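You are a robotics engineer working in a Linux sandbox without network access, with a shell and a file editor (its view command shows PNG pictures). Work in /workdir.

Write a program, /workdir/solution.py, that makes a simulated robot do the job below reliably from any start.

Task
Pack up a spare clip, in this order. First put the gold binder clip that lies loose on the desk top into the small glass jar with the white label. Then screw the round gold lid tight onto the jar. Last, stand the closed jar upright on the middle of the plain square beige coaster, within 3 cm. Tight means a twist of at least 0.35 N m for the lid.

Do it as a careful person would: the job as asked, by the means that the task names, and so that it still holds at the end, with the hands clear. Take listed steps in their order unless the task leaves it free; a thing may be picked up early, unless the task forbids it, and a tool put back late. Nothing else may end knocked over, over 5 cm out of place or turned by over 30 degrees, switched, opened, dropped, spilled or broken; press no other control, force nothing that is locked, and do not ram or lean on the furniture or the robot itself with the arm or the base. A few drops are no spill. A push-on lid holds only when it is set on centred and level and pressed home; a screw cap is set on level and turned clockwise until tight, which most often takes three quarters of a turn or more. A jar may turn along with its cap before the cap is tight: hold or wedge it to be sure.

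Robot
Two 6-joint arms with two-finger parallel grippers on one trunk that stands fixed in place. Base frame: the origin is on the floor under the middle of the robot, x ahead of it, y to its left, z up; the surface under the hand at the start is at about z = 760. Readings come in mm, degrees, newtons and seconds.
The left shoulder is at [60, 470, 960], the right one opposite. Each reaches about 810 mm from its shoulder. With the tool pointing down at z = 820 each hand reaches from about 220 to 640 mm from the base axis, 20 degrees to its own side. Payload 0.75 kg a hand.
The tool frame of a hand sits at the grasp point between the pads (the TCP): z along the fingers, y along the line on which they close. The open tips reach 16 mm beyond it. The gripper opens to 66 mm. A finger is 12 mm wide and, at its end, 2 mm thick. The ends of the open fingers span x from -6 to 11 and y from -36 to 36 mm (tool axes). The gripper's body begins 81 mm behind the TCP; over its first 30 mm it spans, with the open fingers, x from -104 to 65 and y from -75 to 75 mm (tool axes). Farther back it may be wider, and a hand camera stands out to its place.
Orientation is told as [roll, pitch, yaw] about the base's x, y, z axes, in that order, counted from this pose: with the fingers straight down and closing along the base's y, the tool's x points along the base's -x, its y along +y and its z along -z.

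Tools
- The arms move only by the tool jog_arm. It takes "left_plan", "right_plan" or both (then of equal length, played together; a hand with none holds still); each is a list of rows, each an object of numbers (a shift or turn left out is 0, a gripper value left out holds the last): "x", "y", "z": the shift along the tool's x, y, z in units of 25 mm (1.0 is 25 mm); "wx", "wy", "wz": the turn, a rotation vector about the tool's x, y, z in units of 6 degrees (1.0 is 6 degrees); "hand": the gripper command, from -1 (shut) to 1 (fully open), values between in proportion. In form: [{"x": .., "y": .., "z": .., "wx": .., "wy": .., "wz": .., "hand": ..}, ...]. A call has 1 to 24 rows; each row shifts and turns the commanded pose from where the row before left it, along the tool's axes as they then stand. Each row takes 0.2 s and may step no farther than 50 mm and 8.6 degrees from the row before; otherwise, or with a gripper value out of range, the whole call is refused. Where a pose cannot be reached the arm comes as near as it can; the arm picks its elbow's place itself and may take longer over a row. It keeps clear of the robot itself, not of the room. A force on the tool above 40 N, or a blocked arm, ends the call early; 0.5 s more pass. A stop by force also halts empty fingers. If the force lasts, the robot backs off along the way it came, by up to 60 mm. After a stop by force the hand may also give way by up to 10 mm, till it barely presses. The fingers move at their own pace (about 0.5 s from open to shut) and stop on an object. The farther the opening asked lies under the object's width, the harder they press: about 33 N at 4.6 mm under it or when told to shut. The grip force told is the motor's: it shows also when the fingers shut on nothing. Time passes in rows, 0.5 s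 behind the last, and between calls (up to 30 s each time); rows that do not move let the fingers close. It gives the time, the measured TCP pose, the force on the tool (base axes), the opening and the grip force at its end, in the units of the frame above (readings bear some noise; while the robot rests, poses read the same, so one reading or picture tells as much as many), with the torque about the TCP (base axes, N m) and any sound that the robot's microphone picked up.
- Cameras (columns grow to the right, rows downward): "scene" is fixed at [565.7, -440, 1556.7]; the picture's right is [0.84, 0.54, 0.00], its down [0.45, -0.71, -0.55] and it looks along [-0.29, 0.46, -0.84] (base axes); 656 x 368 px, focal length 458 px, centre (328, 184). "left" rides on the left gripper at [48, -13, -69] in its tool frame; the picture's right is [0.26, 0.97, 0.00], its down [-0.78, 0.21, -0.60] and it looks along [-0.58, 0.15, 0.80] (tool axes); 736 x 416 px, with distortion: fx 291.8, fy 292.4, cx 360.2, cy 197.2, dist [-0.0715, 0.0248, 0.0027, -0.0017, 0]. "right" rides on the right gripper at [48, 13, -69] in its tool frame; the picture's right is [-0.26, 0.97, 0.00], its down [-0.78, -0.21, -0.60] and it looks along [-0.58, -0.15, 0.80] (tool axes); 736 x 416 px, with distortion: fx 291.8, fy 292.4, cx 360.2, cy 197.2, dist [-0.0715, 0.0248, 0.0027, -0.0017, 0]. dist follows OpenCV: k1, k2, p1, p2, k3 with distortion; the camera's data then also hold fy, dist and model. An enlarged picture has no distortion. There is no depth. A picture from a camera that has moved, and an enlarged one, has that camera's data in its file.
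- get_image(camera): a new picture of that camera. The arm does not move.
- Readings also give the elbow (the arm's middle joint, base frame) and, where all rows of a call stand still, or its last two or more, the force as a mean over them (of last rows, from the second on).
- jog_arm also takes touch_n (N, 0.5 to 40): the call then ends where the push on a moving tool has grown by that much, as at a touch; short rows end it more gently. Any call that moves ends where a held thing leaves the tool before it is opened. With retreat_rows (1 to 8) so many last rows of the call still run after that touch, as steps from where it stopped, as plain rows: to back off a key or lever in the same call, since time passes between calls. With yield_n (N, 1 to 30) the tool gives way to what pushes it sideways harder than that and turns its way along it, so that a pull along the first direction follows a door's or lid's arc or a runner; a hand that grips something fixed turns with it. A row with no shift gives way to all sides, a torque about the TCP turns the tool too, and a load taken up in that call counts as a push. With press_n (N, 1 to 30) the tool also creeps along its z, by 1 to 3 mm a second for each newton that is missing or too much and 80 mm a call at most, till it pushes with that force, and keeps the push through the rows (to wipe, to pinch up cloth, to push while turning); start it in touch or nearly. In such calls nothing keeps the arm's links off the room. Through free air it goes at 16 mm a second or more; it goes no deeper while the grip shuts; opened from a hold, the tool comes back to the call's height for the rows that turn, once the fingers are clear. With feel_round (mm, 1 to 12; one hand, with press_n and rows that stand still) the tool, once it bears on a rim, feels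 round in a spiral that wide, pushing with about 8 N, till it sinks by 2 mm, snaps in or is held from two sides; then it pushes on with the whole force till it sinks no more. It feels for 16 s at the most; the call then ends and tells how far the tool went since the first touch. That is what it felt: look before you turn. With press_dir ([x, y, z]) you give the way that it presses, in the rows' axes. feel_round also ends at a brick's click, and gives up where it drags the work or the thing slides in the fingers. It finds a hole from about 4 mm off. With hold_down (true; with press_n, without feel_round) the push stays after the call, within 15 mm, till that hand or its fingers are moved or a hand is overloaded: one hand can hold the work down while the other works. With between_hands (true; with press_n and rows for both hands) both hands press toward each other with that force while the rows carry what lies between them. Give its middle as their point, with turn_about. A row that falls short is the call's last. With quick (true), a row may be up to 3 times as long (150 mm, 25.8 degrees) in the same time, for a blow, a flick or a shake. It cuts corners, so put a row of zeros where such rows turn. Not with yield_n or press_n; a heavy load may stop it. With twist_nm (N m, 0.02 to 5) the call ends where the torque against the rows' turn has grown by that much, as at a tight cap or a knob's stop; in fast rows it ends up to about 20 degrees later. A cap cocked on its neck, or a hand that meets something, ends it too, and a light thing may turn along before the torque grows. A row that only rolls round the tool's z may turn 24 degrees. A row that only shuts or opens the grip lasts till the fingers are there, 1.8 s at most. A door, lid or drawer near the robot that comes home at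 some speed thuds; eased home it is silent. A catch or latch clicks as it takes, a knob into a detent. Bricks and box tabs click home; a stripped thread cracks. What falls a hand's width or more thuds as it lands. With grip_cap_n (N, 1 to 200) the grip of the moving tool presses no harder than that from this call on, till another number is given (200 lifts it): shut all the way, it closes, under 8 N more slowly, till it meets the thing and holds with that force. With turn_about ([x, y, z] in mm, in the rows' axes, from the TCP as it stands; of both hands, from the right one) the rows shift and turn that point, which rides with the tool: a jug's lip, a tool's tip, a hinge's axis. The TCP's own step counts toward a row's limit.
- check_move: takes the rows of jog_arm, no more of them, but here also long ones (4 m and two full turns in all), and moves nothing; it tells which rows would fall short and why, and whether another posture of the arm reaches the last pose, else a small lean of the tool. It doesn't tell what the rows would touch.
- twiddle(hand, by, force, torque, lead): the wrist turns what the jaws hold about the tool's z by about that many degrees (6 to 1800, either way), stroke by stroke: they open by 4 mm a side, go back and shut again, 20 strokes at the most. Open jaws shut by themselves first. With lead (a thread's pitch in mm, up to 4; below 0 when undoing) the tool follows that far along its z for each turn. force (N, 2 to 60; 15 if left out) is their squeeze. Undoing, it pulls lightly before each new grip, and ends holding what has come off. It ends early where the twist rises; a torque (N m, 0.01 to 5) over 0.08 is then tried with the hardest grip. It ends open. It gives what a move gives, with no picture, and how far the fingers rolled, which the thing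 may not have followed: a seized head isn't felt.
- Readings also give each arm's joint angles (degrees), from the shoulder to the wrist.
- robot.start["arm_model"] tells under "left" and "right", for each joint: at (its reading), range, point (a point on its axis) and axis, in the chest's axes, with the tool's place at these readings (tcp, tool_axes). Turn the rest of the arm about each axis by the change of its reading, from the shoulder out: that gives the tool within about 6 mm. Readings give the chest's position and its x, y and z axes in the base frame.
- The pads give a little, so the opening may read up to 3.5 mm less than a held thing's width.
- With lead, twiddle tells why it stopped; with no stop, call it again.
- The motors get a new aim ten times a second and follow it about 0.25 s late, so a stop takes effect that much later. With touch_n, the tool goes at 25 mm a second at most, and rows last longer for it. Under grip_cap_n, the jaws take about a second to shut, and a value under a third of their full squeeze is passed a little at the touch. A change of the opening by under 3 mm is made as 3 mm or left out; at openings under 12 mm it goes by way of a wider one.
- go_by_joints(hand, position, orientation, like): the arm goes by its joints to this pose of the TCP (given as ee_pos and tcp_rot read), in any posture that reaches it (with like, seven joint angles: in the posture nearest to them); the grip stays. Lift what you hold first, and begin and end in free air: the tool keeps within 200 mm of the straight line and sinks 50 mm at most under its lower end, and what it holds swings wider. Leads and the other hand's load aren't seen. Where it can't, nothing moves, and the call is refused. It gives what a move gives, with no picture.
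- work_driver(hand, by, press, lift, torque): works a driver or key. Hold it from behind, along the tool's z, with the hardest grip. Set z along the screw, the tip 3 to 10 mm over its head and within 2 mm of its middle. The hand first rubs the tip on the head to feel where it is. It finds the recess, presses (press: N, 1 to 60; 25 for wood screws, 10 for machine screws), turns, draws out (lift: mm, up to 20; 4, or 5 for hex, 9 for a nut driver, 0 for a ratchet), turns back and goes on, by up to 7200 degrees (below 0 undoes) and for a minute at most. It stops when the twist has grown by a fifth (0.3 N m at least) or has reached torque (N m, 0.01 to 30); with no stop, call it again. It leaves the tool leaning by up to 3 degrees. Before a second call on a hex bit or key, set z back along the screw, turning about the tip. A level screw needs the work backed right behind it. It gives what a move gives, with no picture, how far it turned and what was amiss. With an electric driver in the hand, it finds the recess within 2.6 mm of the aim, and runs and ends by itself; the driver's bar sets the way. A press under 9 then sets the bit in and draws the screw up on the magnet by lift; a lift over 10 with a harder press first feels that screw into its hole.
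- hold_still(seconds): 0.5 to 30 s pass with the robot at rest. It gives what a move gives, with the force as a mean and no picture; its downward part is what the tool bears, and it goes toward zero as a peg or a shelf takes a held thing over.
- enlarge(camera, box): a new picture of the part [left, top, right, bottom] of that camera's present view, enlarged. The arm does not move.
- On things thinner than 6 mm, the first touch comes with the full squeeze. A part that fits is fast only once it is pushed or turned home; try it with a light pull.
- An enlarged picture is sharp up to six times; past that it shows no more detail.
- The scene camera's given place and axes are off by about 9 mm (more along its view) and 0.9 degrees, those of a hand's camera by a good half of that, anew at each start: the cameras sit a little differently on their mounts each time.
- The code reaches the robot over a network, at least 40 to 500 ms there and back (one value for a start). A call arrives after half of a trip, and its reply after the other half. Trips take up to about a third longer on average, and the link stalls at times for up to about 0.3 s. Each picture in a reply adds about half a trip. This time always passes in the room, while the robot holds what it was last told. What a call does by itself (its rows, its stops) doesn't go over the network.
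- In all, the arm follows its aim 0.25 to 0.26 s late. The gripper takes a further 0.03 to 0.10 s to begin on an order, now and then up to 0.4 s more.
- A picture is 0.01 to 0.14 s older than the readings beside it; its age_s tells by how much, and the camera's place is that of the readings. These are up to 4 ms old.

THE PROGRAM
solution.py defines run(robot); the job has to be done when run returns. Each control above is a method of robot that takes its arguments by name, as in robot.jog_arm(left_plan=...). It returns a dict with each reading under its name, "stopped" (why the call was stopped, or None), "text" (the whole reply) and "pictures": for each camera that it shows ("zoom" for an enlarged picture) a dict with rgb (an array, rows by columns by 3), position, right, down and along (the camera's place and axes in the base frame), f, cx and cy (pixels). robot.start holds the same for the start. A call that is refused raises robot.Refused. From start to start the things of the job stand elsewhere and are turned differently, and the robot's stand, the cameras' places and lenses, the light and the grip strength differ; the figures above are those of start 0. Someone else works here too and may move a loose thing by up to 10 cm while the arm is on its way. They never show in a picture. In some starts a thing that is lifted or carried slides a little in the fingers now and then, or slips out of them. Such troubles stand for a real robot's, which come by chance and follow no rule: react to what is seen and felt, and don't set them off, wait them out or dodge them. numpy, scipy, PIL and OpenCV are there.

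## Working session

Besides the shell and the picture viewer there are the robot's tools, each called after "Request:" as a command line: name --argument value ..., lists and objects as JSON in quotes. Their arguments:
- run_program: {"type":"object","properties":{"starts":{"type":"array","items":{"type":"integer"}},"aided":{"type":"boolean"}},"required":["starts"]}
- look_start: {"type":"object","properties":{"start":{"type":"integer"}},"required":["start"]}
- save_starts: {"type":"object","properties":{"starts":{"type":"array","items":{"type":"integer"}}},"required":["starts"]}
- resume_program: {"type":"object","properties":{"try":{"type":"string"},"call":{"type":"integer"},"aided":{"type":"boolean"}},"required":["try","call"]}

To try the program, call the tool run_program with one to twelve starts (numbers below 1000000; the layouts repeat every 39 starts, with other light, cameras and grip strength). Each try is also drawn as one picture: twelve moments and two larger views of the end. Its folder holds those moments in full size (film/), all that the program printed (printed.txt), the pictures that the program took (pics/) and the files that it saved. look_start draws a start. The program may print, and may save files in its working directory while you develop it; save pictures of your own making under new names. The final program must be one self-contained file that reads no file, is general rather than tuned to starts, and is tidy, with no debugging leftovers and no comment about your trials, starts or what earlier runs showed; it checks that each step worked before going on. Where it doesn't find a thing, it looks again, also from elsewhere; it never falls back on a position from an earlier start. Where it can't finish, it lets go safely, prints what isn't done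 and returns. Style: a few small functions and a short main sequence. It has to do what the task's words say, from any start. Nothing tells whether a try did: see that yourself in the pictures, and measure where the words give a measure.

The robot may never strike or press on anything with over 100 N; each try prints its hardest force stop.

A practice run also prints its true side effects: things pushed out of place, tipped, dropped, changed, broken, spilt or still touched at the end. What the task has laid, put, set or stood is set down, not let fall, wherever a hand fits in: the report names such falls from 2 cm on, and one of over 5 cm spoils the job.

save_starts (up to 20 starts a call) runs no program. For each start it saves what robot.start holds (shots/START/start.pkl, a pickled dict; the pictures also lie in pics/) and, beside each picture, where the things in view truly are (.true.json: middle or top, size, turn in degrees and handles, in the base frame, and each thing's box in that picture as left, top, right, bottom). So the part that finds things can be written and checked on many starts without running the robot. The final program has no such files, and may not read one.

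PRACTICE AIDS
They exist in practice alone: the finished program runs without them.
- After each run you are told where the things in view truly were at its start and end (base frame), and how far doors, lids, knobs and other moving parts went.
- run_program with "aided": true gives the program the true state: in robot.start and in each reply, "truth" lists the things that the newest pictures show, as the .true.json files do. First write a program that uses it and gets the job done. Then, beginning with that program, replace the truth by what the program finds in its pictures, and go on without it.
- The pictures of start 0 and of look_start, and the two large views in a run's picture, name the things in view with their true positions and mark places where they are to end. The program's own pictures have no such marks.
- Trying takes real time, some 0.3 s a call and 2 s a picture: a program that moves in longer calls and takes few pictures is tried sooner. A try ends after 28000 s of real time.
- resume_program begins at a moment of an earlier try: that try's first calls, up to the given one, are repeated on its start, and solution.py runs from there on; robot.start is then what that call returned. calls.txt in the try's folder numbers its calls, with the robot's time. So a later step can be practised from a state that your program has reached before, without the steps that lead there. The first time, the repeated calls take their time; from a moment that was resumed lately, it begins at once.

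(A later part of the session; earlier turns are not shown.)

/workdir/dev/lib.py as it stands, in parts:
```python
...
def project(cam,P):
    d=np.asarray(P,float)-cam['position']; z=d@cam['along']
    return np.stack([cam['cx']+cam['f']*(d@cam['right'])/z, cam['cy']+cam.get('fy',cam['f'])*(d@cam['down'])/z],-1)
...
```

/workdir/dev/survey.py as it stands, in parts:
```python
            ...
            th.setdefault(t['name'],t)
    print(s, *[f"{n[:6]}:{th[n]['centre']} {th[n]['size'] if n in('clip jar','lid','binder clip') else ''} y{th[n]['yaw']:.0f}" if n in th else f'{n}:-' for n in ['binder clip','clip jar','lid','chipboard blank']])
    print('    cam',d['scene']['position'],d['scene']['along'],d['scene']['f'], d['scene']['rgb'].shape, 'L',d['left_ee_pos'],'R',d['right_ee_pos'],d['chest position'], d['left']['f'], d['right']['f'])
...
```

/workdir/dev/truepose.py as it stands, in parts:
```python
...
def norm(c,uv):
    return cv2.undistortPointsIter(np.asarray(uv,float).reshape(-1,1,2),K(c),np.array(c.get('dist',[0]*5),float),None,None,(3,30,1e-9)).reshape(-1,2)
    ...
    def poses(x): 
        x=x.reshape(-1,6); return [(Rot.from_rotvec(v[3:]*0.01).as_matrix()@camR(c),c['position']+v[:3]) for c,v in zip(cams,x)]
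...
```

View /workdir/view/a.png

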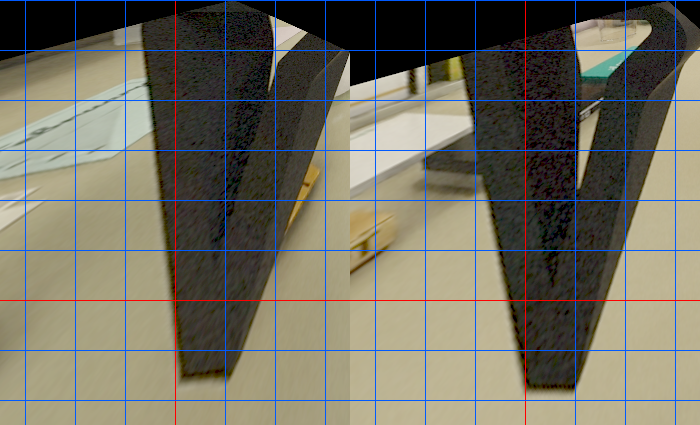

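```bash
cd /workdir; cat > dev/core.py <<'E'
"""Put the binder clip into the jar, screw the lid on and stand the jar on the coaster.

Lengths are in mm, angles in degrees, places in the base frame.
"""
import cv2
import numpy as np
from scipy import ndimage
from scipy.optimize import least_squares
from scipy.spatial.transform import Rotation

DESK = 760.0
UP = np.array([0.0, 0.0, 1.0])
TOOL_DOWN = np.diag([-1.0, 1.0, -1.0])

# The things: heights are counted from their feet.
JAR_HEIGHT, JAR_WIDTH = 88.0, 56.0
RING_HEIGHT, RING_RADIUS = 73.5, 21.9
LID_HEIGHT, LID_RADIUS = 14.7, 23.4
CLIP_WIDTH = 25.0
COASTER_SIDE, COASTER_HEIGHT = 90.0, 4.0

# The gripper, in tool axes.
FULL_OPENING = 66.0
TIP = np.array([4.0, 0.0, 16.0])
TIP_CORNER = np.array([9.0, 0.7, 16.0])
DEAD_BAND = np.radians([0.2, 1.9, 0.6, 0.2, 0.2, 0.2])

RNG = np.random.default_rng(0)


class Trouble(Exception):
    """A step did not work."""


# ---------------------------------------------------------------- geometry

def unit(vector):
    return vector / np.linalg.norm(vector, axis=-1, keepdims=True)


def turn(degrees):
    """Rotation matrix (or matrices) of a rotation vector given in degrees."""
    return Rotation.from_rotvec(np.radians(degrees)).as_matrix()


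def turn_vector(matrix):
    return np.degrees(Rotation.from_matrix(matrix).as_rotvec())


def tilt_onto(start, goal):
    """The smallest rotation that takes one direction to another."""
    return Rotation.align_vectors([goal], [start])[0].as_matrix()


def angle(one, other):
    return np.degrees(np.arccos(np.clip(unit(one) @ unit(other), -1, 1)))


def heading(vector):
    return np.degrees(np.arctan2(vector[1], vector[0]))


def level(yaw):
    return turn(UP * yaw)[:, 0]


def apart(one, other):
    """Distance as seen from above."""
    return np.linalg.norm(np.asarray(one)[..., :2] - np.asarray(other)[..., :2], axis=-1)


def at_height(place, z):
    return np.array([place[0], place[1], z], float)


def circle(radius, z=0.0, count=48):
    phi = np.linspace(0, 2 * np.pi, count, endpoint=False)
    return np.column_stack([radius * np.cos(phi), radius * np.sin(phi), np.full(count, z)])


LID_SHAPE = np.vstack([circle(LID_RADIUS), circle(LID_RADIUS, LID_HEIGHT - 1), circle(LID_RADIUS - 1, LID_HEIGHT)])
# The clip's body is a wedge; its origin is the foot of its spine, and its wire handles point along x.
CLIP_SHAPE = np.array([[x, y, z] for x, z in ((-16.0, 0.0), (-16.0, 1.2), (-1.0, 14.5), (0.0, 0.0))
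                       for y in (-CLIP_WIDTH / 2, CLIP_WIDTH / 2)])


# ---------------------------------------------------------------- pictures

def ramp(values, low, high):
    return np.clip((values - low) / (high - low), 0, 1).astype(np.float32)


class View:
    """An undistorted picture with the place and axes of its camera."""

    def __init__(self, picture):
        self.rgb = picture["rgb"]
        self.place = np.array(picture["position"], float)
        self.axes = np.column_stack([picture[key] for key in ("right", "down", "along")])
        self.focal = picture["f"]
        self.centre = np.array([picture["cx"], picture["cy"]]) - 0.5

    def pixel(self, points):
        local = (points - self.place) @ self.axes
        return self.centre + self.focal * local[..., :2] / np.maximum(local[..., 2:], 1.0)

    def on_plane(self, pixel, z):
        ray = self.axes @ np.append((pixel - self.centre) / self.focal, 1.0)
        return self.place + ray * (z - self.place[2]) / ray[2]

    def scale(self, point):
        """Pixels per mm at that point."""
        return self.focal / max((point - self.place) @ self.axes[:, 2], 1.0)

    def colours(self):
        """Two maps from 0 to 1: gold (strongly coloured, or mirroring a lamp) and black (the robot)."""
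        rgb = cv2.GaussianBlur(self.rgb.astype(np.float32), (0, 0), 1.0)
        red, blue, light = rgb[..., 0], rgb[..., 2], rgb.mean(axis=2)
        lit = light > 0.5 * np.percentile(light, 80)
        usual = np.median(light[lit])
        warmth = np.log((red + 0.05 * usual) / (blue + 0.05 * usual))
        black = ramp(rgb.max(axis=2) / usual, 0.3, 0.18)
        coloured = ramp(warmth - np.median(warmth[lit]), 0.25, 0.55)
        glinting = ramp(light / usual, 1.35, 1.55) * ramp(red, 205, 225)
        return np.maximum(coloured, glinting), black


def sample(image, pixels):
    flat = np.moveaxis(pixels, -1, 0)[::-1]
    return ndimage.map_coordinates(image, flat, order=1)


def climb(score, spread, rounds=16, count=120):
    """The offsets near zero with the best score, by a random search that narrows in."""
    mean, scatter = np.zeros(len(spread)), np.diag(np.square(spread, dtype=float))
    for _ in range(rounds):
        tries = RNG.multivariate_normal(mean, scatter, count)
        best = tries[np.argsort(-score(tries))[:count // 6]]
        scatter = 0.3 * scatter + 0.7 * (best - mean).T @ (best - mean) / len(best)
        mean = best.mean(axis=0)
    return mean


def sight_axes(view, point):
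    """Two directions across the line of sight to a point, and the one along it."""
    return tilt_onto(view.axes[:, 2], point - view.place) @ view.axes


def ring_scores(view, gold, centres, axes):
    """How much of a thin gold band shows where the jar's ring would lie, for each pose."""
    spokes = circle(1.0) @ np.swapaxes(axes, -1, -2)
    points = centres[:, None] + RING_RADIUS * spokes
    across = unit(np.cross(np.cross(axes[..., None, :, 2], spokes), points - view.place))
    band = [sample(gold, view.pixel(points + step * across)) for step in (-2.2, -0.8, 0.8, 2.2)]
    return (np.minimum(band[1], band[2]) - (band[0] + band[3]) / 2).clip(0).mean(axis=1)


def fit_ring(view, guess, reach, tilt, axis=UP, hidden=None):
    """Centre, axis and score of the jar's ring near a guess."""
    gold = view.colours()[0]
    if hidden is not None:
        gold[outline(view, hidden) > 0] = 0
    sight, axes, scale = sight_axes(view, guess), tilt_onto(UP, axis), view.scale(guess)
    steps = np.arange(-reach, reach + 0.1, 1.2)
    depths = np.linspace(-1, 1, 5) * min(reach, 14)
    grid = guess + np.stack(np.meshgrid(steps, steps, depths), -1).reshape(-1, 3) @ sight.T
    soft = cv2.GaussianBlur(gold, (0, 0), 0.6 * scale)
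    centre = grid[np.argmax(ring_scores(view, soft, grid, axes))]
    sharp = cv2.GaussianBlur(gold, (0, 0), 0.35 * scale)

    def pose(offsets):
        return centre + offsets[..., :3] @ sight.T, axes @ turn(offsets[..., 3:])

    found = climb(lambda tries: ring_scores(view, sharp, *pose(tries)), [1, 1, 4, tilt, tilt, 0], 24, 300)
    centres, axes_found = pose(found[None])
    return centres[0], axes_found[0][:, 2], ring_scores(view, gold, centres, axes_found)[0]


def outline(view, points):
    """Mask of a convex solid in the picture."""
    mask = np.zeros(view.rgb.shape[:2], np.uint8)
    corners = np.clip(view.pixel(points) * 16, -1e5, 1e5).astype(np.int32)
    return cv2.fillConvexPoly(mask, cv2.convexHull(corners), 1, shift=4)


def gold_cover(view):
    """A function that sums, inside a convex solid's outline, +1 for gold, 0 for black and -1 for the rest."""
    gold, black = view.colours()
    evidence = 2 * gold - 1 + black * (1 - gold)
    running = np.cumsum(evidence, axis=1, dtype=float)
    height, width = gold.shape

    def cover(points):
        hull = cv2.convexHull(view.pixel(points).astype(np.float32))[:, 0]
        hull = np.roll(hull, -np.argmin(hull[:, 1]), axis=0)
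        low = np.argmax(hull[:, 1])
        rows = np.arange(max(np.ceil(hull[0, 1]), 0), min(hull[low, 1], height - 1))
        ends = []
        for side in (hull[:low + 1], np.vstack([hull[:1], hull[:low - 1:-1]])):
            columns = np.clip(np.interp(rows, side[:, 1], side[:, 0]) - 0.5, 0, width - 1)
            ends.append(ndimage.map_coordinates(running, [rows, columns], order=1))
        return np.sum(ends[0] - ends[1])

    return cover


def fit_solid(view, shape, place, axes, shift, turns):
    """Place, axes and match (1 is perfect) of a gold solid near a guess."""
    cover, sight = gold_cover(view), sight_axes(view, place)
    middle = shape.mean(axis=0)

    def pose(offsets):
        turned = axes @ turn(offsets[3:])
        return place + sight @ offsets[:3] + (axes - turned) @ middle, turned

    def corners(offsets):
        origin, turned = pose(offsets)
        return origin + shape @ turned.T

    found = climb(lambda tries: np.array([cover(corners(one)) for one in tries]), [shift, shift, 5, *turns], 22)
    return *pose(found), solid_match(view, corners(found))


def solid_match(view, corners):
    """The share of gold inside a solid's outline, less that in a band around it."""
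    gold, black = view.colours()
    inside = outline(view, corners)
    band = cv2.dilate(inside, np.ones((3, 3), np.uint8), iterations=int(3 * view.scale(corners[0])) + 1) - inside
    seen = np.maximum(1 - black, gold)
    share = (gold * inside).sum() / max((seen * inside).sum(), 0.5 * inside.sum(), 1)
    return share - (gold * band).sum() / max(band.sum(), 1)


def tip_corners(view, tcp, tool, opening):
    """For each finger: where its tip's sharp corner belongs, and the pixel at which it shows."""
    light = cv2.GaussianBlur(view.rgb.max(axis=2).astype(np.float32), (0, 0), 1.0)
    dark = cv2.morphologyEx((light < 0.4 * np.percentile(light, 70)).astype(np.uint8), cv2.MORPH_OPEN, np.ones((3, 3)))
    pixels = np.column_stack(np.nonzero(dark)[::-1]).astype(float)
    corners, shown = [], []
    for side in (-1, 1):
        corner = tcp + tool @ ((TIP_CORNER + [0, opening / 2, 0]) * [1, side, 1])
        expected = view.pixel(corner)
        outward = view.pixel(corner + tool @ [1, -0.7 * side, 0]) - expected
        near = pixels[np.linalg.norm(pixels - expected, axis=1) < 15 * view.scale(corner)]
        if not len(near):
            raise Trouble("the fingertips do not show")
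        corners.append(corner)
        shown.append(near[np.argmax(near @ outward)])
    return np.array(corners), np.array(shown)
E
cat > dev/t1.py <<'E'
import sys,time; sys.path.insert(0,'/workdir/dev')
from lib import pose,pickle
from core import *
np.set_printoptions(suppress=True,linewidth=200,precision=2)
L=pickle.load(open('runs/007_start7/log.pkl','rb'))
F=[e for e in L if e[0]=='f' and 'dist' not in e[3]]; D=[]
for e in F:
    v=View(e[3]); p,R=pose(e[2],'left'); c,s=tip_corners(v,p,R,e[2]['left_width']); D.append((v,p,R,c,s)); print(e[2]['left_width'],s.ravel())
f=least_squares(lambda x:np.concatenate([(v.pixel(c-R@x[:3]+np.outer([-1,1],R[:,1])*x[3])-s).ravel() for v,p,R,c,s in D]),np.zeros(4)); print(f.x,f.fun)
t=f.x[:3]; ims=[]
def draw(v,pts):
    im=v.rgb.copy(); cv2.polylines(im,[cv2.convexHull(np.round(v.pixel(pts)).astype(np.int32))],True,(0,255,255)); ims.append(im)
for e in L:
    if e[0] in('lid','clip'):
        v=View(e[3]); p,R=pose(e[2],'left'); v.place=v.place+R@t; t0=time.time()
        if e[0]=='lid':
            for k in range(3):
                o,A,m=fit_solid(v,LID_SHAPE,np.array([470,190,760.]),np.eye(3),4,[4,4,0]); print('lid',o,A[:,2],m,time.time()-t0)
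            draw(v,o+LID_SHAPE@A.T)
        else:
            for k in range(3):
                o,A,m=fit_solid(v,CLIP_SHAPE,np.array([368,152,760.]),turn(UP*(75-90)),4,[4,4,8]); print('clip',o,A[:,2],heading(A[:,0]),m,time.time()-t0)
            draw(v,o+CLIP_SHAPE@A.T)
L=pickle.load(open('runs/008_start22/log.pkl','rb'))
for e in L:
    v=View(e[3]); t0=time.time()
    for k in range(2):
        c,n,s=fit_ring(v,np.array([361,96,833.]),20,4); print('ring',c,np.degrees(n[:2]),round(s,2),round(time.time()-t0,1))
    draw(v,c+circle(RING_RADIUS)@tilt_onto(UP,n).T)
cv2.imwrite('view/a.png',cv2.resize(np.vstack([np.hstack(ims[i:i+3]) for i in (0,3,6)])[...,::-1],None,fx=.75,fy=.75,interpolation=cv2.INTER_AREA))
E
python3 dev/t1.py
```

```text
66.0 [125.  87. 561. 193.]
22.9 [222.  62. 477. 126.]
[ 2.02  4.18 -0.78 -0.71] [-0.29 -0.59 -0.38 -0.61 -0.    1.13  0.4  -0.45]
lid [465.23 196.49 762.85] [0.05 0.   1.  ] 0.9733819644282183 0.6089551448822021
lid [465.23 196.49 762.85] [0.05 0.   1.  ] 0.9734265838082381 1.1285154819488525
lid [465.22 196.49 762.86] [0.05 0.   1.  ] 0.9734964864460502 1.7446880340576172
clip [368.   160.95 764.26] [-0.01  0.17  0.98] -6.5747866536083475 0.9089995843547207 0.5247030258178711
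clip [368.05 161.06 764.68] [-0.02  0.18  0.98] -6.3175614360100925 0.9095429507168856 1.044898509979248
clip [368.04 161.03 764.58] [-0.02  0.18  0.98] -6.369649095701607 0.9092662726248895 1.5674448013305664
clip [368.   161.39 767.47] [-0.21 -0.03  0.98] -7.744840401603777 0.9236701255620912 0.4918529987335205
clip [368.   161.37 767.46] [-0.21 -0.03  0.98] -7.75648398631339 0.9237354002725087 0.8803825378417969
clip [368.   161.38 767.45] [-0.21 -0.03  0.98] -7.754990920920204 0.923421123508335 1.265662431716919
ring [364.13  89.85 834.95] [0.03 1.95] 0.89 0.4
ring [364.13  89.85 834.95] [0.03 1.95] 0.89 0.8
ring [365.56  89.22 834.59] [2.12 2.24] 1.0 0.4
ring [365.56  89.22 834.59] [2.12 2.23] 1.0 0.8
ring [363.3   91.02 834.4 ] [-0.06  1.58] 0.73 0.4
ring [363.3   91.02 834.4 ] [-0.06  1.59] 0.73 0.7
ring [335.45  84.   831.18] [-1.87  6.58] 0.66 0.2
ring [342.02  92.76 831.15] [0.98 7.06] 0.61 0.5
ring [352.49 112.49 836.93] [-1.32  1.48] 0.63 0.4
ring [352.49 112.49 836.93] [-1.32  1.48] 0.63 0.7
ring [348.04 105.95 835.07] [-1.91  0.92] 0.7 0.4
ring [348.07 105.99 835.08] [-1.91  0.93] 0.7 0.8
```

View /workdir/view/a.png

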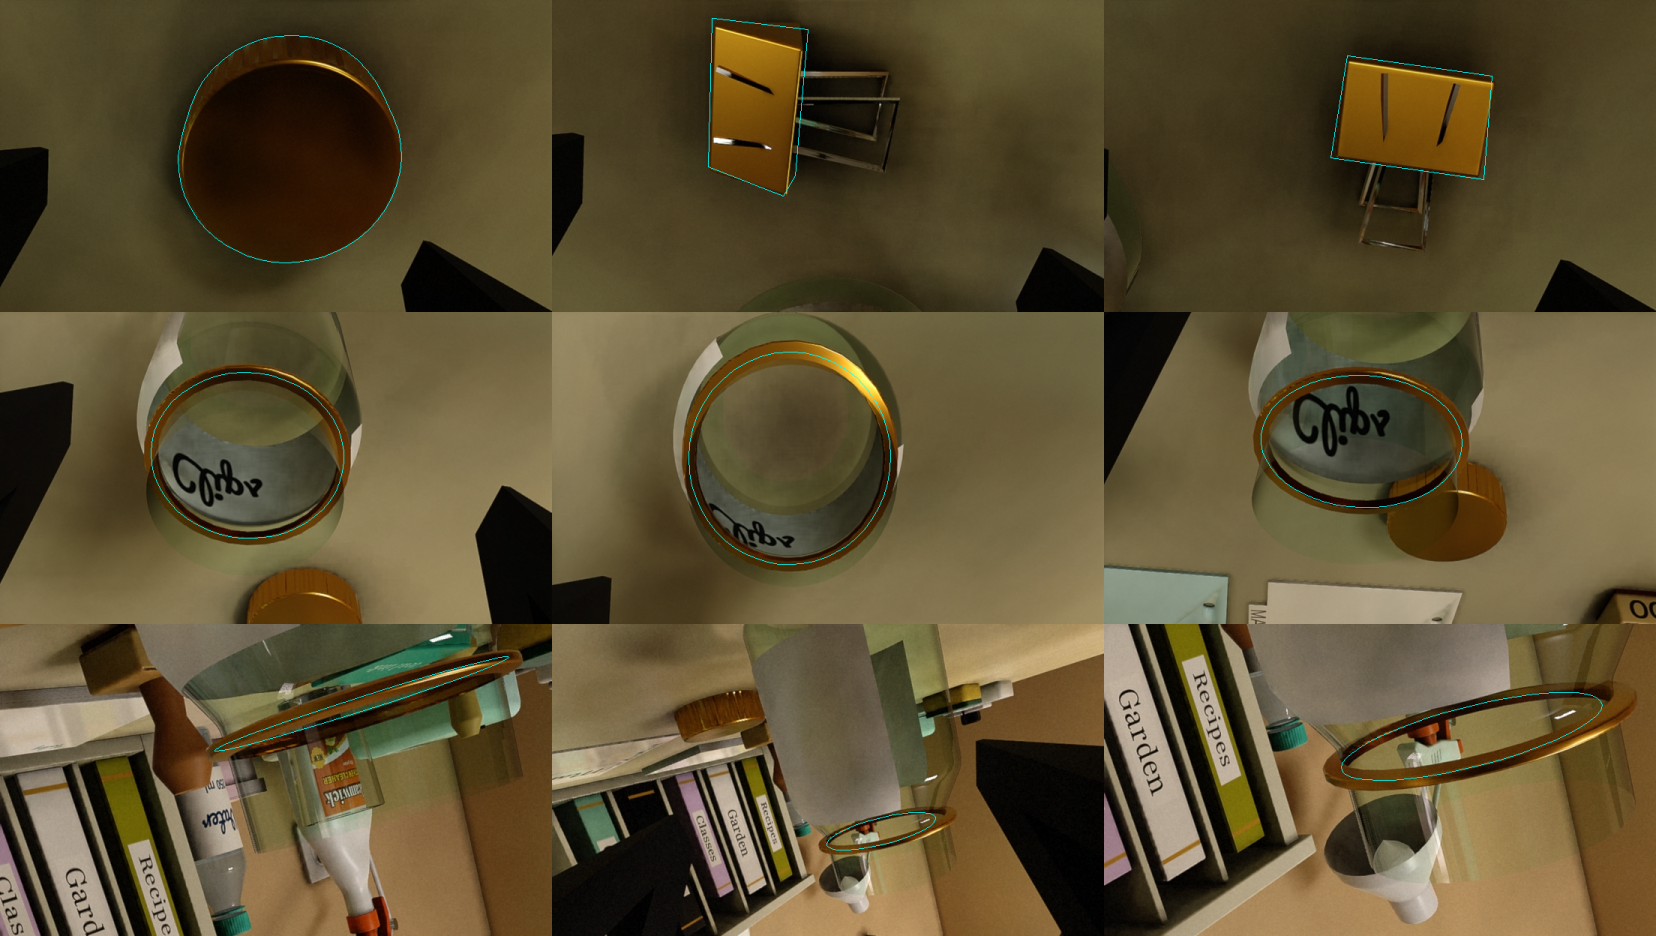

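```bash
cd /workdir; cat > dev/t2.py <<'E'
import sys,time; sys.path.insert(0,'/workdir/dev')
from lib import pose,pickle
from core import *
np.set_printoptions(suppress=True,linewidth=200,precision=2)
L=pickle.load(open('runs/007_start7/log.pkl','rb')); V=[]
lean=tilt_onto(np.array([.05,0,1]),UP)
for e in L:
    if e[0]=='clip':
        v=View(e[3]); p,R=pose(e[2],'left'); v.place=p+lean@(v.place+R@[2.3,4.18,-.78]-p); v.axes=lean@v.axes; V.append(v)
    if e[0]=='lid':
        v=View(e[3]); p,R=pose(e[2],'left'); v.place=p+lean@(v.place+R@[2.3,4.18,-.78]-p); v.axes=lean@v.axes; print(fit_solid(v,LID_SHAPE,np.array([470,190,760.]),np.eye(3),4,[0,0,0]))
P1=np.array([(53,48),(41,433),(287,113),(247,499),(547,241),(510,438),(516,172),(485,357),(279,41)])/2+[190,10]
P2=(np.array([(989,136),(1384,192),(959,398),(1340,451),(1021,628),(1195,651),(1020,527),(1187,549)])-[720,0])/2+[190,10]
def model(x):
    ax,az,sz,hx,hz,hy,lx,lz,bx=x
    return np.array([(ax,-12.5,az),(ax,12.5,az),(0,-12.5,sz),(0,12.5,sz),(hx,-hy,hz),(hx,hy,hz),(lx,-hy,lz),(lx,hy,lz),(bx,-12.5,0)])
def res(x,sg):
    M=model(x[:9])*[1,sg,1]; o=[]
    for v,P,q in zip(V,(P1,P2),(x[9:13],x[13:17])): o.append((v.pixel(q[:3]+M[:len(P)]@turn(UP*q[3]).T)-P).ravel())
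    return np.concatenate(o+[(x[9:13]-x[13:17])*.5])
for sg in(1,-1):
  for yaw in(75,165):
    f=least_squares(res,[-15,2,14,14,15,6,14,1,0,368,160,762,yaw,368,160,762,yaw],args=(sg,)); print(f.x,np.abs(f.fun).max())
E
python3 dev/t2.py
```

```text
(array([467.64, 196.49, 762.57]), array([[1., 0., 0.],
       [0., 1., 0.],
       [0., 0., 1.]]), np.float64(0.9736644402263671))
[-38.07 331.17 293.3   84.2  195.87   3.18  80.91 162.5   19.18 364.29  81.32 253.06 -37.6  395.09 164.54 426.47  -0.25] 129.85348695920737
[ 18.5  -67.32   5.44 -17.36  51.16   2.79 -16.15  42.71  -8.41 368.64 152.81 731.8  205.46 359.04 160.22 789.97  11.98] 110.54512571611377
[-21.49 -81.23   1.14  19.72  51.62   2.47  18.59  43.89  11.67 367.77 151.16 732.99  32.65 359.23 159.94 793.38 189.9 ] 108.29920844658358
[ 38.07 331.23 293.36 -84.21 195.92   3.18 -80.91 162.54 -19.19 364.29  81.32 252.99 142.39 395.09 164.54 426.41 179.75] 129.85156569952898
```

```bash
cd /workdir; sed -i 's/^def model/P2=P2[[1,0,3,2,5,4,7,6]]\ndef model/; s/for yaw in(75,165)/for yaw in(-15,)/' dev/t2.py; python3 dev/t2.py | tail -2
```

```text
[-64.81 318.9  362.36  67.55 385.6  -28.54  66.25 323.39   3.53 369.77  19.02  16.18  -4.22 554.42 183.87  14.34 -10.04] 121.40854418832436
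[-14.22   9.66  16.82  16.94  15.91   6.49  16.66   1.83  -0.27 369.31 161.01 757.13  -8.11 368.09 161.7  757.84  -8.2 ] 1.8656761235946533
```

```bash
cd /workdir; python3 - <<'E'
s=open('dev/core.py').read()
s=s.replace("TIP_CORNER = np.array([9.0, 0.7, 16.0])","TIP_CORNER = np.array([9.3, 0.0, 16.0])")
s=s.replace("((-16.0, 0.0), (-16.0, 1.2), (-1.0, 14.5), (0.0, 0.0))","((-14.0, 7.2), (-14.0, 8.8), (0.0, 15.6), (0.0, 0.4))")
s=s.replace('''    def colours(self):''','''    def colours(self, full=0.55):''').replace("np.median(warmth[lit]), 0.25, 0.55)","np.median(warmth[lit]), 0.25, full)")
s=s.replace("    gold = view.colours()[0]\n    if hidden","    gold = view.colours(full=1.0)[0]\n    if hidden")
s=s.replace('''    band = [sample(gold, view.pixel(points + step * across)) for step in (-2.2, -0.8, 0.8, 2.2)]
    return (np.minimum(band[1], band[2]) - (band[0] + band[3]) / 2).clip(0).mean(axis=1)''','''    across *= np.sign((across * spokes).sum(axis=-1, keepdims=True))
    inside, inner, outer, outside = (sample(gold, view.pixel(points + step * across))
                                     for step in (-2.2, -0.8, 0.8, 2.2))
    return (np.minimum(inner, outer) - 0.7 * outside - 0.3 * inside).clip(0).mean(axis=1)''')
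open('dev/core.py','w').write(s)
E
python3 dev/t1.py | tail -18
```

```text
clip [366.21 162.64 761.41] [ 0.1  -0.04  0.99] -8.504309640513446 0.9558045628978048 0.5266683101654053
clip [366.23 162.64 761.43] [ 0.1  -0.04  0.99] -8.490758709059474 0.9560258380259254 1.0721547603607178
clip [366.21 162.64 761.41] [ 0.1  -0.04  0.99] -8.514843823189153 0.9559280952612307 1.6487536430358887
clip [363.28 161.5  761.31] [ 0.15 -0.01  0.99] -8.433908846322966 0.9413572087265929 0.5309627056121826
clip [363.3  161.49 761.33] [ 0.14 -0.01  0.99] -8.43702154713683 0.9415808494629399 1.1732475757598877
clip [363.3  161.49 761.33] [ 0.14 -0.01  0.99] -8.420152475690932 0.9413947986787365 1.8291587829589844
ring [364.11  89.78 835.08] [0.19 1.48] 0.95 0.5
ring [364.11  89.78 835.08] [0.19 1.48] 0.95 1.0
ring [365.47  89.17 834.37] [0.92 1.65] 0.99 0.5
ring [365.47  89.17 834.37] [0.92 1.65] 0.99 1.0
ring [363.34  90.96 834.32] [-0.2   1.61] 0.71 0.5
ring [363.34  90.96 834.32] [-0.2   1.61] 0.71 1.0
ring [349.99 109.94 830.8 ] [-2.33 -0.18] 0.65 0.5
ring [342.72  95.56 830.93] [1.39 7.  ] 0.68 0.9
ring [343.55  98.38 832.97] [-2.59 -0.02] 0.61 0.4
ring [343.55  98.38 832.97] [-2.58 -0.02] 0.61 0.8
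ring [342.61  97.01 832.64] [-2.37 -0.1 ] 0.71 0.4
ring [342.62  97.02 832.64] [-2.37 -0.1 ] 0.71 0.9
```

View /workdir/view/a.png

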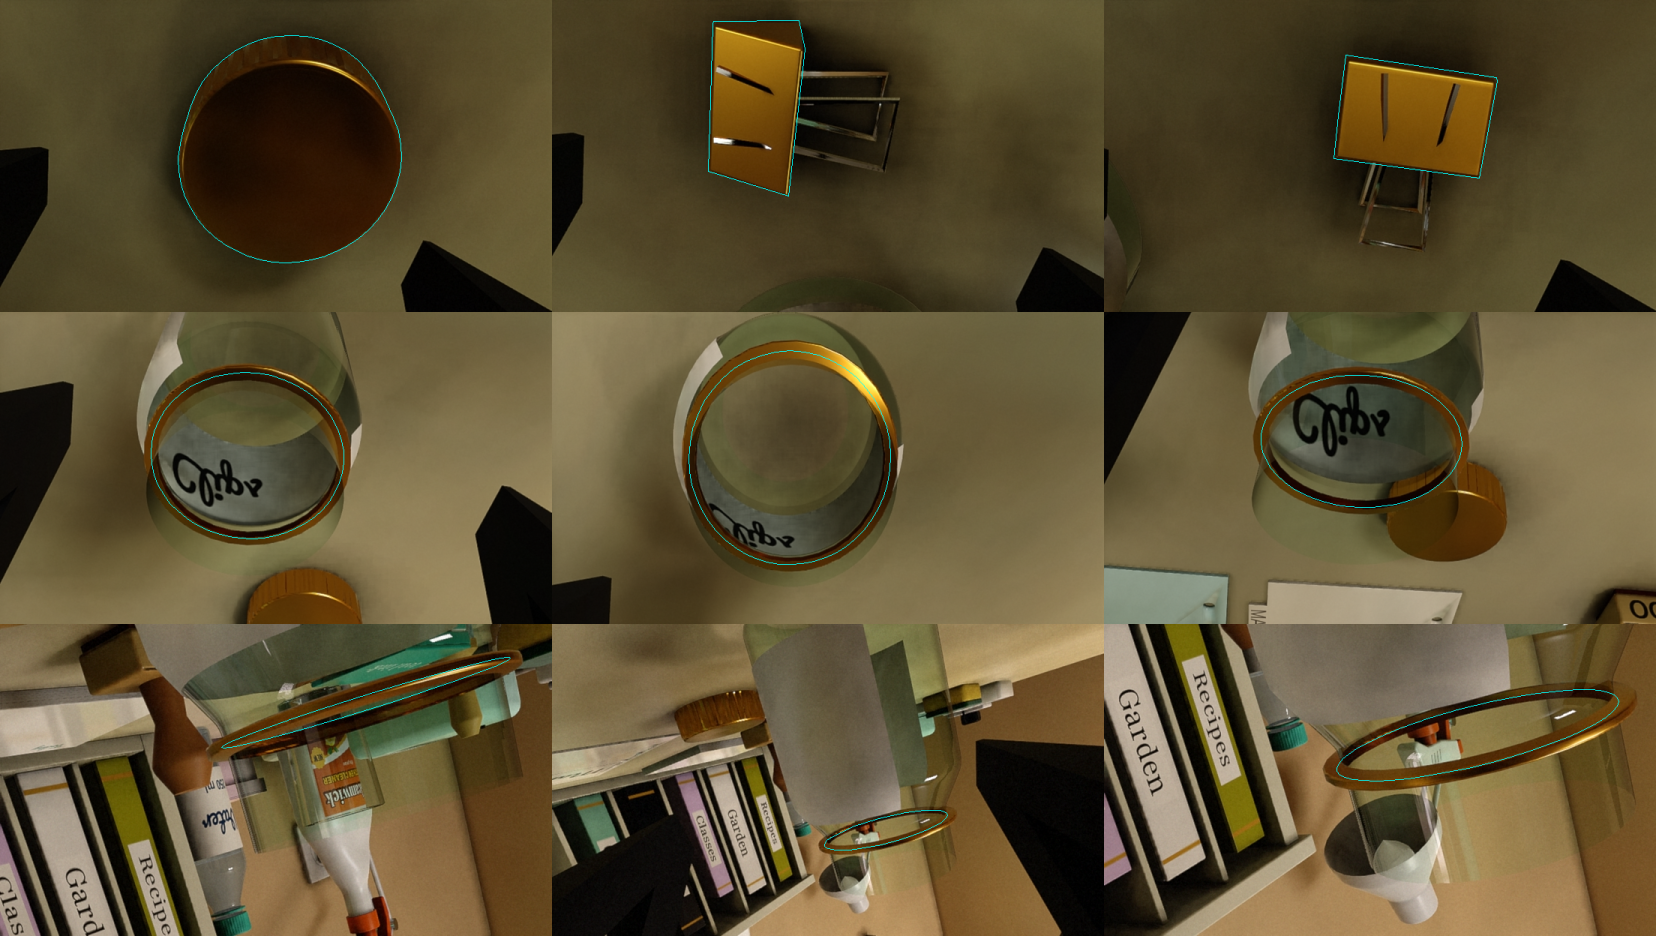

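```bash
cd /workdir; python3 - <<'E'
s=open('dev/core.py').read()
s=s.replace("def fit_solid(view, shape, place, axes, shift, turns):","def fit_solid(view, shape, place, axes, spread):").replace("[shift, shift, 5, *turns], 22)","spread, 22)")
s+='''

# ---------------------------------------------------------------- hands

class Hand:
    """One arm. Its readings tell shifts well, but its tool leans by some degrees; `lean` makes up for that."""

    def __init__(self, robot, side):
        self.robot, self.side = robot, side
        self.reading = robot.start
        self.model = robot.start["arm_model"][side]
        self.chest = np.array(robot.start["chest position"])
        self.shoulder = self.chest + self.model["point"][1]
        self.lean = np.eye(3)
        self.last_way = np.zeros(6)
        camera = View(robot.start["pictures"][side])
        tcp, tool = self.pose()
        self.mount, self.mount_axes = (camera.place - tcp) @ tool, tool.T @ camera.axes
        self.mount_error = np.zeros(3)

    def read(self, name):
        return np.array(self.reading[f"{self.side}_{name}"], float)

    def pose(self):
        tool = Rotation.from_euler("xyz", self.read("tcp_rot"), degrees=True).as_matrix() @ TOOL_DOWN
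        return self.read("ee_pos"), self.lean @ tool

    def jacobian(self):
        """Shift (mm) and turn (rad) of the tool for a turn (rad) of each joint."""
        rotation, offset, columns = np.eye(3), self.chest, []
        for joint in (0, 1, 3, 4, 5, 6):
            axis, point = unit(np.array(self.model["axis"][joint])), np.array(self.model["point"][joint])
            pivot = offset + rotation @ point
            columns.append([*np.cross(rotation @ axis, self.read("ee_pos") - pivot), *rotation @ axis])
            rotation = rotation @ turn(axis * (self.read("joint angles")[joint] - self.model["at"][joint]))
            offset = pivot - rotation @ point
        return np.array(columns).T

    def joint_ways(self, shift, spin):
        """The way each joint turns for that move; joints that hardly turn keep their last way."""
        weights = np.repeat([1.0, 200.0], 3)
        need = np.linalg.lstsq(self.jacobian() * weights[:, None], np.r_[shift, np.radians(spin)] * weights, 0.01)[0]
        return np.where(np.abs(need) > np.radians(0.12), np.sign(need), self.last_way)

    def jog(self, rows, **options):
        self.reading = self.robot.jog_arm(**{f"{self.side}_plan": rows}, **options)
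        return self.reading["stopped"]

    def follow(self, poses, **options):
        """Go through tool poses; joints that reverse get their dead band added. Tells why it stopped, if it did."""
        tcp, tool = self.pose()
        shift, spin = poses[-1][0] - tcp, turn_vector(poses[-1][1] @ tool.T)
        way = self.joint_ways(shift, spin)
        slack = self.jacobian() @ ((way - self.last_way) * DEAD_BAND / 2)
        rows = []
        for place, axes in poses:
            place, axes = place + slack[:3], turn(np.degrees(slack[3:])) @ axes
            step = np.r_[(place - tcp) @ (self.lean.T @ tool) / 25, turn_vector(tool.T @ axes) / 6]
            rows.append(dict(zip(("x", "y", "z", "wx", "wy", "wz"), step.tolist())))
            tcp, tool = place, axes
        for first in range(0, len(rows), 24):
            stopped = self.jog(rows[first:first + 24], **options)
            if stopped:
                break
        self.last_way = self.joint_ways(shift, spin) if len(rows) > 3 else way
        return stopped

    def move(self, place, axes=None, within=np.inf, pace=25.0):
        """Go straight to a pose, and correct until the tool is within so many mm of it."""
        axes = self.pose()[1] if axes is None else axes
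        for _ in range(7):
            tcp, tool = self.pose()
            spin = turn_vector(axes @ tool.T)
            count = int(max(np.linalg.norm(place - tcp) / pace, np.linalg.norm(spin) / 6)) + 1
            stopped = self.follow([(tcp + (place - tcp) * part, turn(spin * part) @ tool)
                                   for part in np.arange(1, count + 1) / count])
            if stopped:
                raise Trouble(f"the {self.side} arm was stopped: {stopped}")
            tcp, tool = self.pose()
            if np.linalg.norm((place - tcp) * [1, 1, 0.6]) < within and np.linalg.norm(turn_vector(axes @ tool.T)) < 0.5 + within:
                return

    def rise(self, z, pace=25.0):
        self.move(at_height(self.pose()[0], z), pace=pace)

    def grip(self, opening):
        self.jog([{"hand": 2 * opening / FULL_OPENING - 1}])
        return self.read("width")

    def outward(self, place):
        return heading(place - self.shoulder)

    def downward(self, place, yaw):
        """Tool axes with the fingers down, leaning outward as far as it takes to reach the place."""
        across = np.cross(level(self.outward(place)), UP)
        for tilt in range(46):
            axes = turn(across * tilt) @ turn(UP * yaw) @ TOOL_DOWN
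            if np.linalg.norm(place - 200 * axes[:, 2] - self.shoulder) < 582:
                break
        return axes

    def look(self, point, radius):
        """An enlarged picture of so many mm around a point, with the tool's pose at that moment."""
        tcp, tool = self.pose()
        camera = View(self.robot.start["pictures"][self.side])
        camera.place, camera.axes = tcp + tool @ (self.mount + self.mount_error), tool @ self.mount_axes
        view = enlarge(self.robot, self.side, camera, camera.pixel(point), radius * camera.scale(point))
        read_tool = view.axes @ self.mount_axes.T
        view.tcp, view.tool = view.place - read_tool @ self.mount, self.lean @ read_tool
        view.place = view.tcp + view.tool @ (self.mount + self.mount_error)
        view.axes = view.tool @ self.mount_axes
        return view

    def measure_mount(self):
        """Where the camera sits on the hand, as an offset from its nominal place, judged by the fingertips."""
        tcp, tool = self.pose()
        view = self.look(tcp + tool @ TIP, 34)
        corners, shown = tip_corners(view, view.tcp, view.tool, self.read("width"))
        fit = least_squares(lambda error: (view.pixel(corners - view.tool @ error) - shown).ravel(), np.zeros(3))
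        return self.mount_error + fit.x


def enlarge(robot, name, camera, pixel, half_height):
    size = np.array(camera.rgb.shape[1::-1])
    half = size / 2 * np.clip(2 * half_height / size[1], 1 / 6, 1)
    pixel = np.clip(pixel, half, size - half)
    box = np.round(np.r_[pixel - half, pixel + half]).astype(int).tolist()
    return View(robot.enlarge(camera=name, box=box)["pictures"]["zoom"])
'''
open('dev/core.py','w').write(s)
E
cat > dev/wrap.py <<'E'
"""Logging proxy for development."""
import pickle, numpy as np
class Proxy:
    def __init__(s,robot): s._r=robot; s.start=robot.start; s.Refused=robot.Refused; s.n=0; s.f=open('trace.txt','w'); s.last=robot.start
    def note(s,*a):
        print(*[np.round(x,2) if isinstance(x,(np.ndarray,float)) else x for x in a],file=s.f,flush=True)
    def true(s,name):
        for t in s.last.get('truth',[]):
            if t['name']==name: return t
    def __getattr__(s,name):
        def call(**k):
            r=getattr(s._r,name)(**k); s.n+=1; s.last=r
            if 'time' in r:
                h='left' if 'left_plan' in k or k.get('hand')=='left' else 'right'
                o={a:b for a,b in k.items() if not a.endswith('plan')}
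                s.note(f'  #{s.n}',r['time'],name[:4],h[0],len(k.get(h+'_plan',[])),o or '',r[h+'_ee_pos'],r[h+'_tcp_rot'],'F',r[h+'_contact_force'],'T',r[h+'_torque'],'w',r[h+'_width'],r[h+'_finger_force'],r['stopped'] or '',*[l for l in r['text'].split('\n') if not l.startswith(('left','right','chest','time'))])
            else: s.note(f'  #{s.n}',name,k if name!='check_move' else r['text'])
            return r
        return call
E
cat > solution.py <<'E'
import sys; sys.path.insert(0,'/workdir/dev')
from core import *
from wrap import Proxy
np.set_printoptions(suppress=True,linewidth=200)
def run(robot):
    robot=Proxy(robot); note=robot.note
    def T(n):
        robot.enlarge(camera='scene',box=[0,0,656,368]); t=robot.true(n); note('TRUE',t); return t
    L,R=Hand(robot,'left'),Hand(robot,'right')
    for H,sg in((R,-1),(L,1)):
        for x in(330,360):
            H.move(np.array([x,sg*170,905.]),TOOL_DOWN); e=H.measure_mount(); note('mount',e)
        H.mount_error=e
        H.move(np.array([260,sg*360,980.]),TOOL_DOWN)
    jar=np.array(robot.start['truth'][[t['name'] for t in robot.start['truth']].index('clip jar')]['centre']); ring=at_height(jar,DESK+RING_HEIGHT)
    def sight(H,ring,yaw):
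        p=ring-30*level(yaw)+UP*55
        H.move(p,H.downward(p,yaw)); v=H.look(ring,45)
        c,n,s=fit_ring(v,ring,22,4); fix=tilt_onto(n,UP); H.lean=fix@H.lean; c=v.tcp+fix@(c-v.tcp)
        note('ring',c,np.degrees(n[:2]),s); return c
    L.move(ring+[-30,0,130],TOOL_DOWN)
    ring=sight(L,ring,0); ring=sight(L,ring,0); ring=sight(L,ring,60)
    t=T('binder clip'); yaw=t['yaw']-90; A=turn(UP*yaw); clip=at_height(t['centre'],ring[2]-RING_HEIGHT)-level(yaw)
    ty=(yaw+90)%180-90
    L.move(at_height(clip,900),L.downward(clip,ty))
    for h in(75,38):
        p=clip-4*A[:,0]+4*level(ty)+UP*h; L.move(p,L.downward(p,ty),within=3); v=L.look(clip,22+h/4)
        clip,A,m=fit_solid(v,CLIP_SHAPE,clip,A,[5,5,3,0,0,6]); note('clip',clip,heading(A[:,0]),m); ty=(heading(A[:,0])+90)%180-90
    L.grip(40)
    ax=L.downward(clip,ty); p=clip-4*A[:,0]+UP*4-ax@TIP
    L.move(p+UP*6,ax,within=1.2,pace=10); L.move(p,ax,pace=5); note('want',p)
    w=L.grip(0); tcp,tool=L.pose(); rel=(clip-tcp)@tool; relA=tool.T@A; note('rel',rel,w)
    L.rise(900); v=L.look(L.pose()[0]+L.pose()[1]@rel,25)
    c,A,m=fit_solid(v,CLIP_SHAPE,v.tcp+v.tool@rel,v.tool@relA,[2,2,0,3,6,3]); rel=(c-v.tcp)@v.tool; relA=v.tool.T@A; note('rel',rel,relA.ravel(),m); T('binder clip')
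    ax=L.downward(ring,ty)
    for h in(25,4):
        p=ring+UP*(14.5+h)+2*ax@relA[:,0]-ax@rel
        L.move(p,ax,within=1.5); v=L.look(ring,36); ring,n,s=fit_ring(v,ring,6,0,hidden=v.tcp+(rel+CLIP_SHAPE@relA.T)@v.tool.T); note('ring',ring,s)
    p=ring+UP*(14.5+1)+2*ax@relA[:,0]-ax@rel; L.move(p,ax,within=1.); T('binder clip'); note(robot.true('clip jar'))
    L.grip(36); L.rise(900); L.grip(66); 
    p=ring+55*level(ty)+UP*60; L.move(p,L.downward(p,ty)); L.look(ring-UP*40,45); T('binder clip')
    L.move(np.array([260,360,980.]),TOOL_DOWN)
    # hold
    az=R.outward(ring); u=level(az); ax=turn(np.cross(u,UP)*70)@turn(UP*az)@TOOL_DOWN
    R.move(ring-85*u+UP*100,turn(UP*az)@TOOL_DOWN); R.move(ring-85*u+UP*70,ax); rr=ring.copy()
    for back,z in((85,-5),(50,-22)):
        R.move(rr-back*u+UP*z,ax,within=3); v=R.look(rr,42); c,n,s=fit_ring(v,rr,24,4); fix=tilt_onto(n,UP); R.lean=fix@R.lean; rr=v.tcp+fix@(c-v.tcp); note('side',rr,np.degrees(n[:2]),s)
    p=rr-UP*29-ax@[2,0,8]; R.move(p-35*u,ax,within=1.5); R.move(p,ax,within=2,pace=10); note('want',p)
    v=R.look(rr,36); c,n,s=fit_ring(v,rr,8,2); note('side',c,np.degrees(n[:2]),s)
    R.grip(0); T('clip jar')
    L.move(ring+[-30,0,130],turn(UP*az)@TOOL_DOWN)
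    p=ring-30*u+UP*65; L.move(p); v=L.look(ring,40); ring,n,s=fit_ring(v,ring,10,3); note('ring',ring,np.degrees(n[:2]),s)
    L.rise(930)
    lid=at_height(T('lid')['centre'],ring[2]-RING_HEIGHT); ty=30
    L.move(at_height(lid,920),L.downward(lid,ty))
    for h in(75,40):
        p=lid+UP*h; L.move(p,L.downward(p,ty),within=3); v=L.look(lid,32+h/4)
        lid,A,m=fit_solid(v,LID_SHAPE,lid,np.eye(3),[5,5,4,0,0,0]); note('lid',lid,m)
    ax=L.downward(lid,ty); p=lid+UP*4-ax@[2,0,16]
    L.move(p+UP*6,ax,within=1.2,pace=10); L.move(p,ax,pace=5); note('want',p)
    w=L.grip(0); tcp,tool=L.pose(); rel=(lid-tcp)@tool; relA=tool.T; note('rel',rel,w)
    L.rise(910); v=L.look(L.pose()[0]+L.pose()[1]@rel,36)
    c,A,m=fit_solid(v,LID_SHAPE,v.tcp+v.tool@rel,v.tool@relA,[2,2,2,3,3,0]); rel=(c-v.tcp)@v.tool; relA=v.tool.T@A; note('rel',rel,np.degrees(relA[:2,2]),m); T('lid')
    ax=turn(UP*(az+45))@TOOL_DOWN; ax=tilt_onto(ax@relA[:,2],n)@ax
    for h in(35,5):
        p=ring+n*(14.5+h)-ax@rel
        L.move(p,ax,within=1.2); v=L.look(ring,36); ring,_,s=fit_ring(v,ring,5,0,n,hidden=v.tcp+(rel+LID_SHAPE@relA.T)@v.tool.T); note('ring',ring,s)
    p=ring+n*(14.5+2)-ax@rel; L.move(p,ax,within=.8); T('lid'); note(robot.true('clip jar')); R.look(rr+UP*15,36)
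    L.jog([{}]*8,press_n=4); note('foot',L.pose()[0]+L.pose()[1]@rel-ring); T('lid'); R.look(rr+UP*15,36)
    for k in range(7):
        st=L.jog([{'wz':1}]*15,press_n=4,twist_nm=0.5); note('foot',L.pose()[0]+L.pose()[1]@rel-ring); T('lid'); note(robot.true('clip jar'))
        if st: break
        L.grip(58); L.jog([{'wz':-3}]*5); L.grip(0)
    R.look(rr+UP*15,36)
    L.grip(66); L.rise(950); R.grip(66); T('lid')
E
```

```text
(no output)
```

Request:
run_program --starts '[23]' --aided true

```text
start 23: the program ran to its end; ended at 136 s after 118 calls; force stops 0; side effects: none; picture: runs/009_start23/film.png
truly, at the start (base frame, mm): binder clip middle [335.0, 112.0, 768.0], turned -149.0 degrees; bead jar top [390.0, 32.0, 764.0], turned -60.0 degrees; clip jar middle [390.0, 32.0, 804.0], turned -60.0 degrees; chipboard blank middle [408.0, -199.0, 762.0], turned 25.0 degrees; washi tape roll middle [550.0, -220.0, 767.0], turned -90.0 degrees; lid middle [470.0, 140.0, 767.0], turned -90.0 degrees; chipboard divider middle [615.0, -104.0, 761.0], turned -92.0 degrees; rubber stamp middle [540.0, 260.0, 792.0], turned -90.0 degrees; chipboard divider middle [615.0, 6.0, 761.0], turned -90.0 degrees; ink pad lid middle [540.0, 360.0, 776.0], turned -90.0 degrees; ink pad middle [540.0, 360.0, 768.0], turned -90.0 degrees; chipboard divider middle [615.0, 116.0, 761.0], turned -88.0 degrees; artificial succulent middle [695.0, -403.0, 827.0], turned -90.0 degrees
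truly, at the end (base frame, mm): 
truly, parts that move: hutch drawer slides from 0 (shut) to 164 (open) mm: 0 at the start, 0 to 0 on the way, 0 at the end
```

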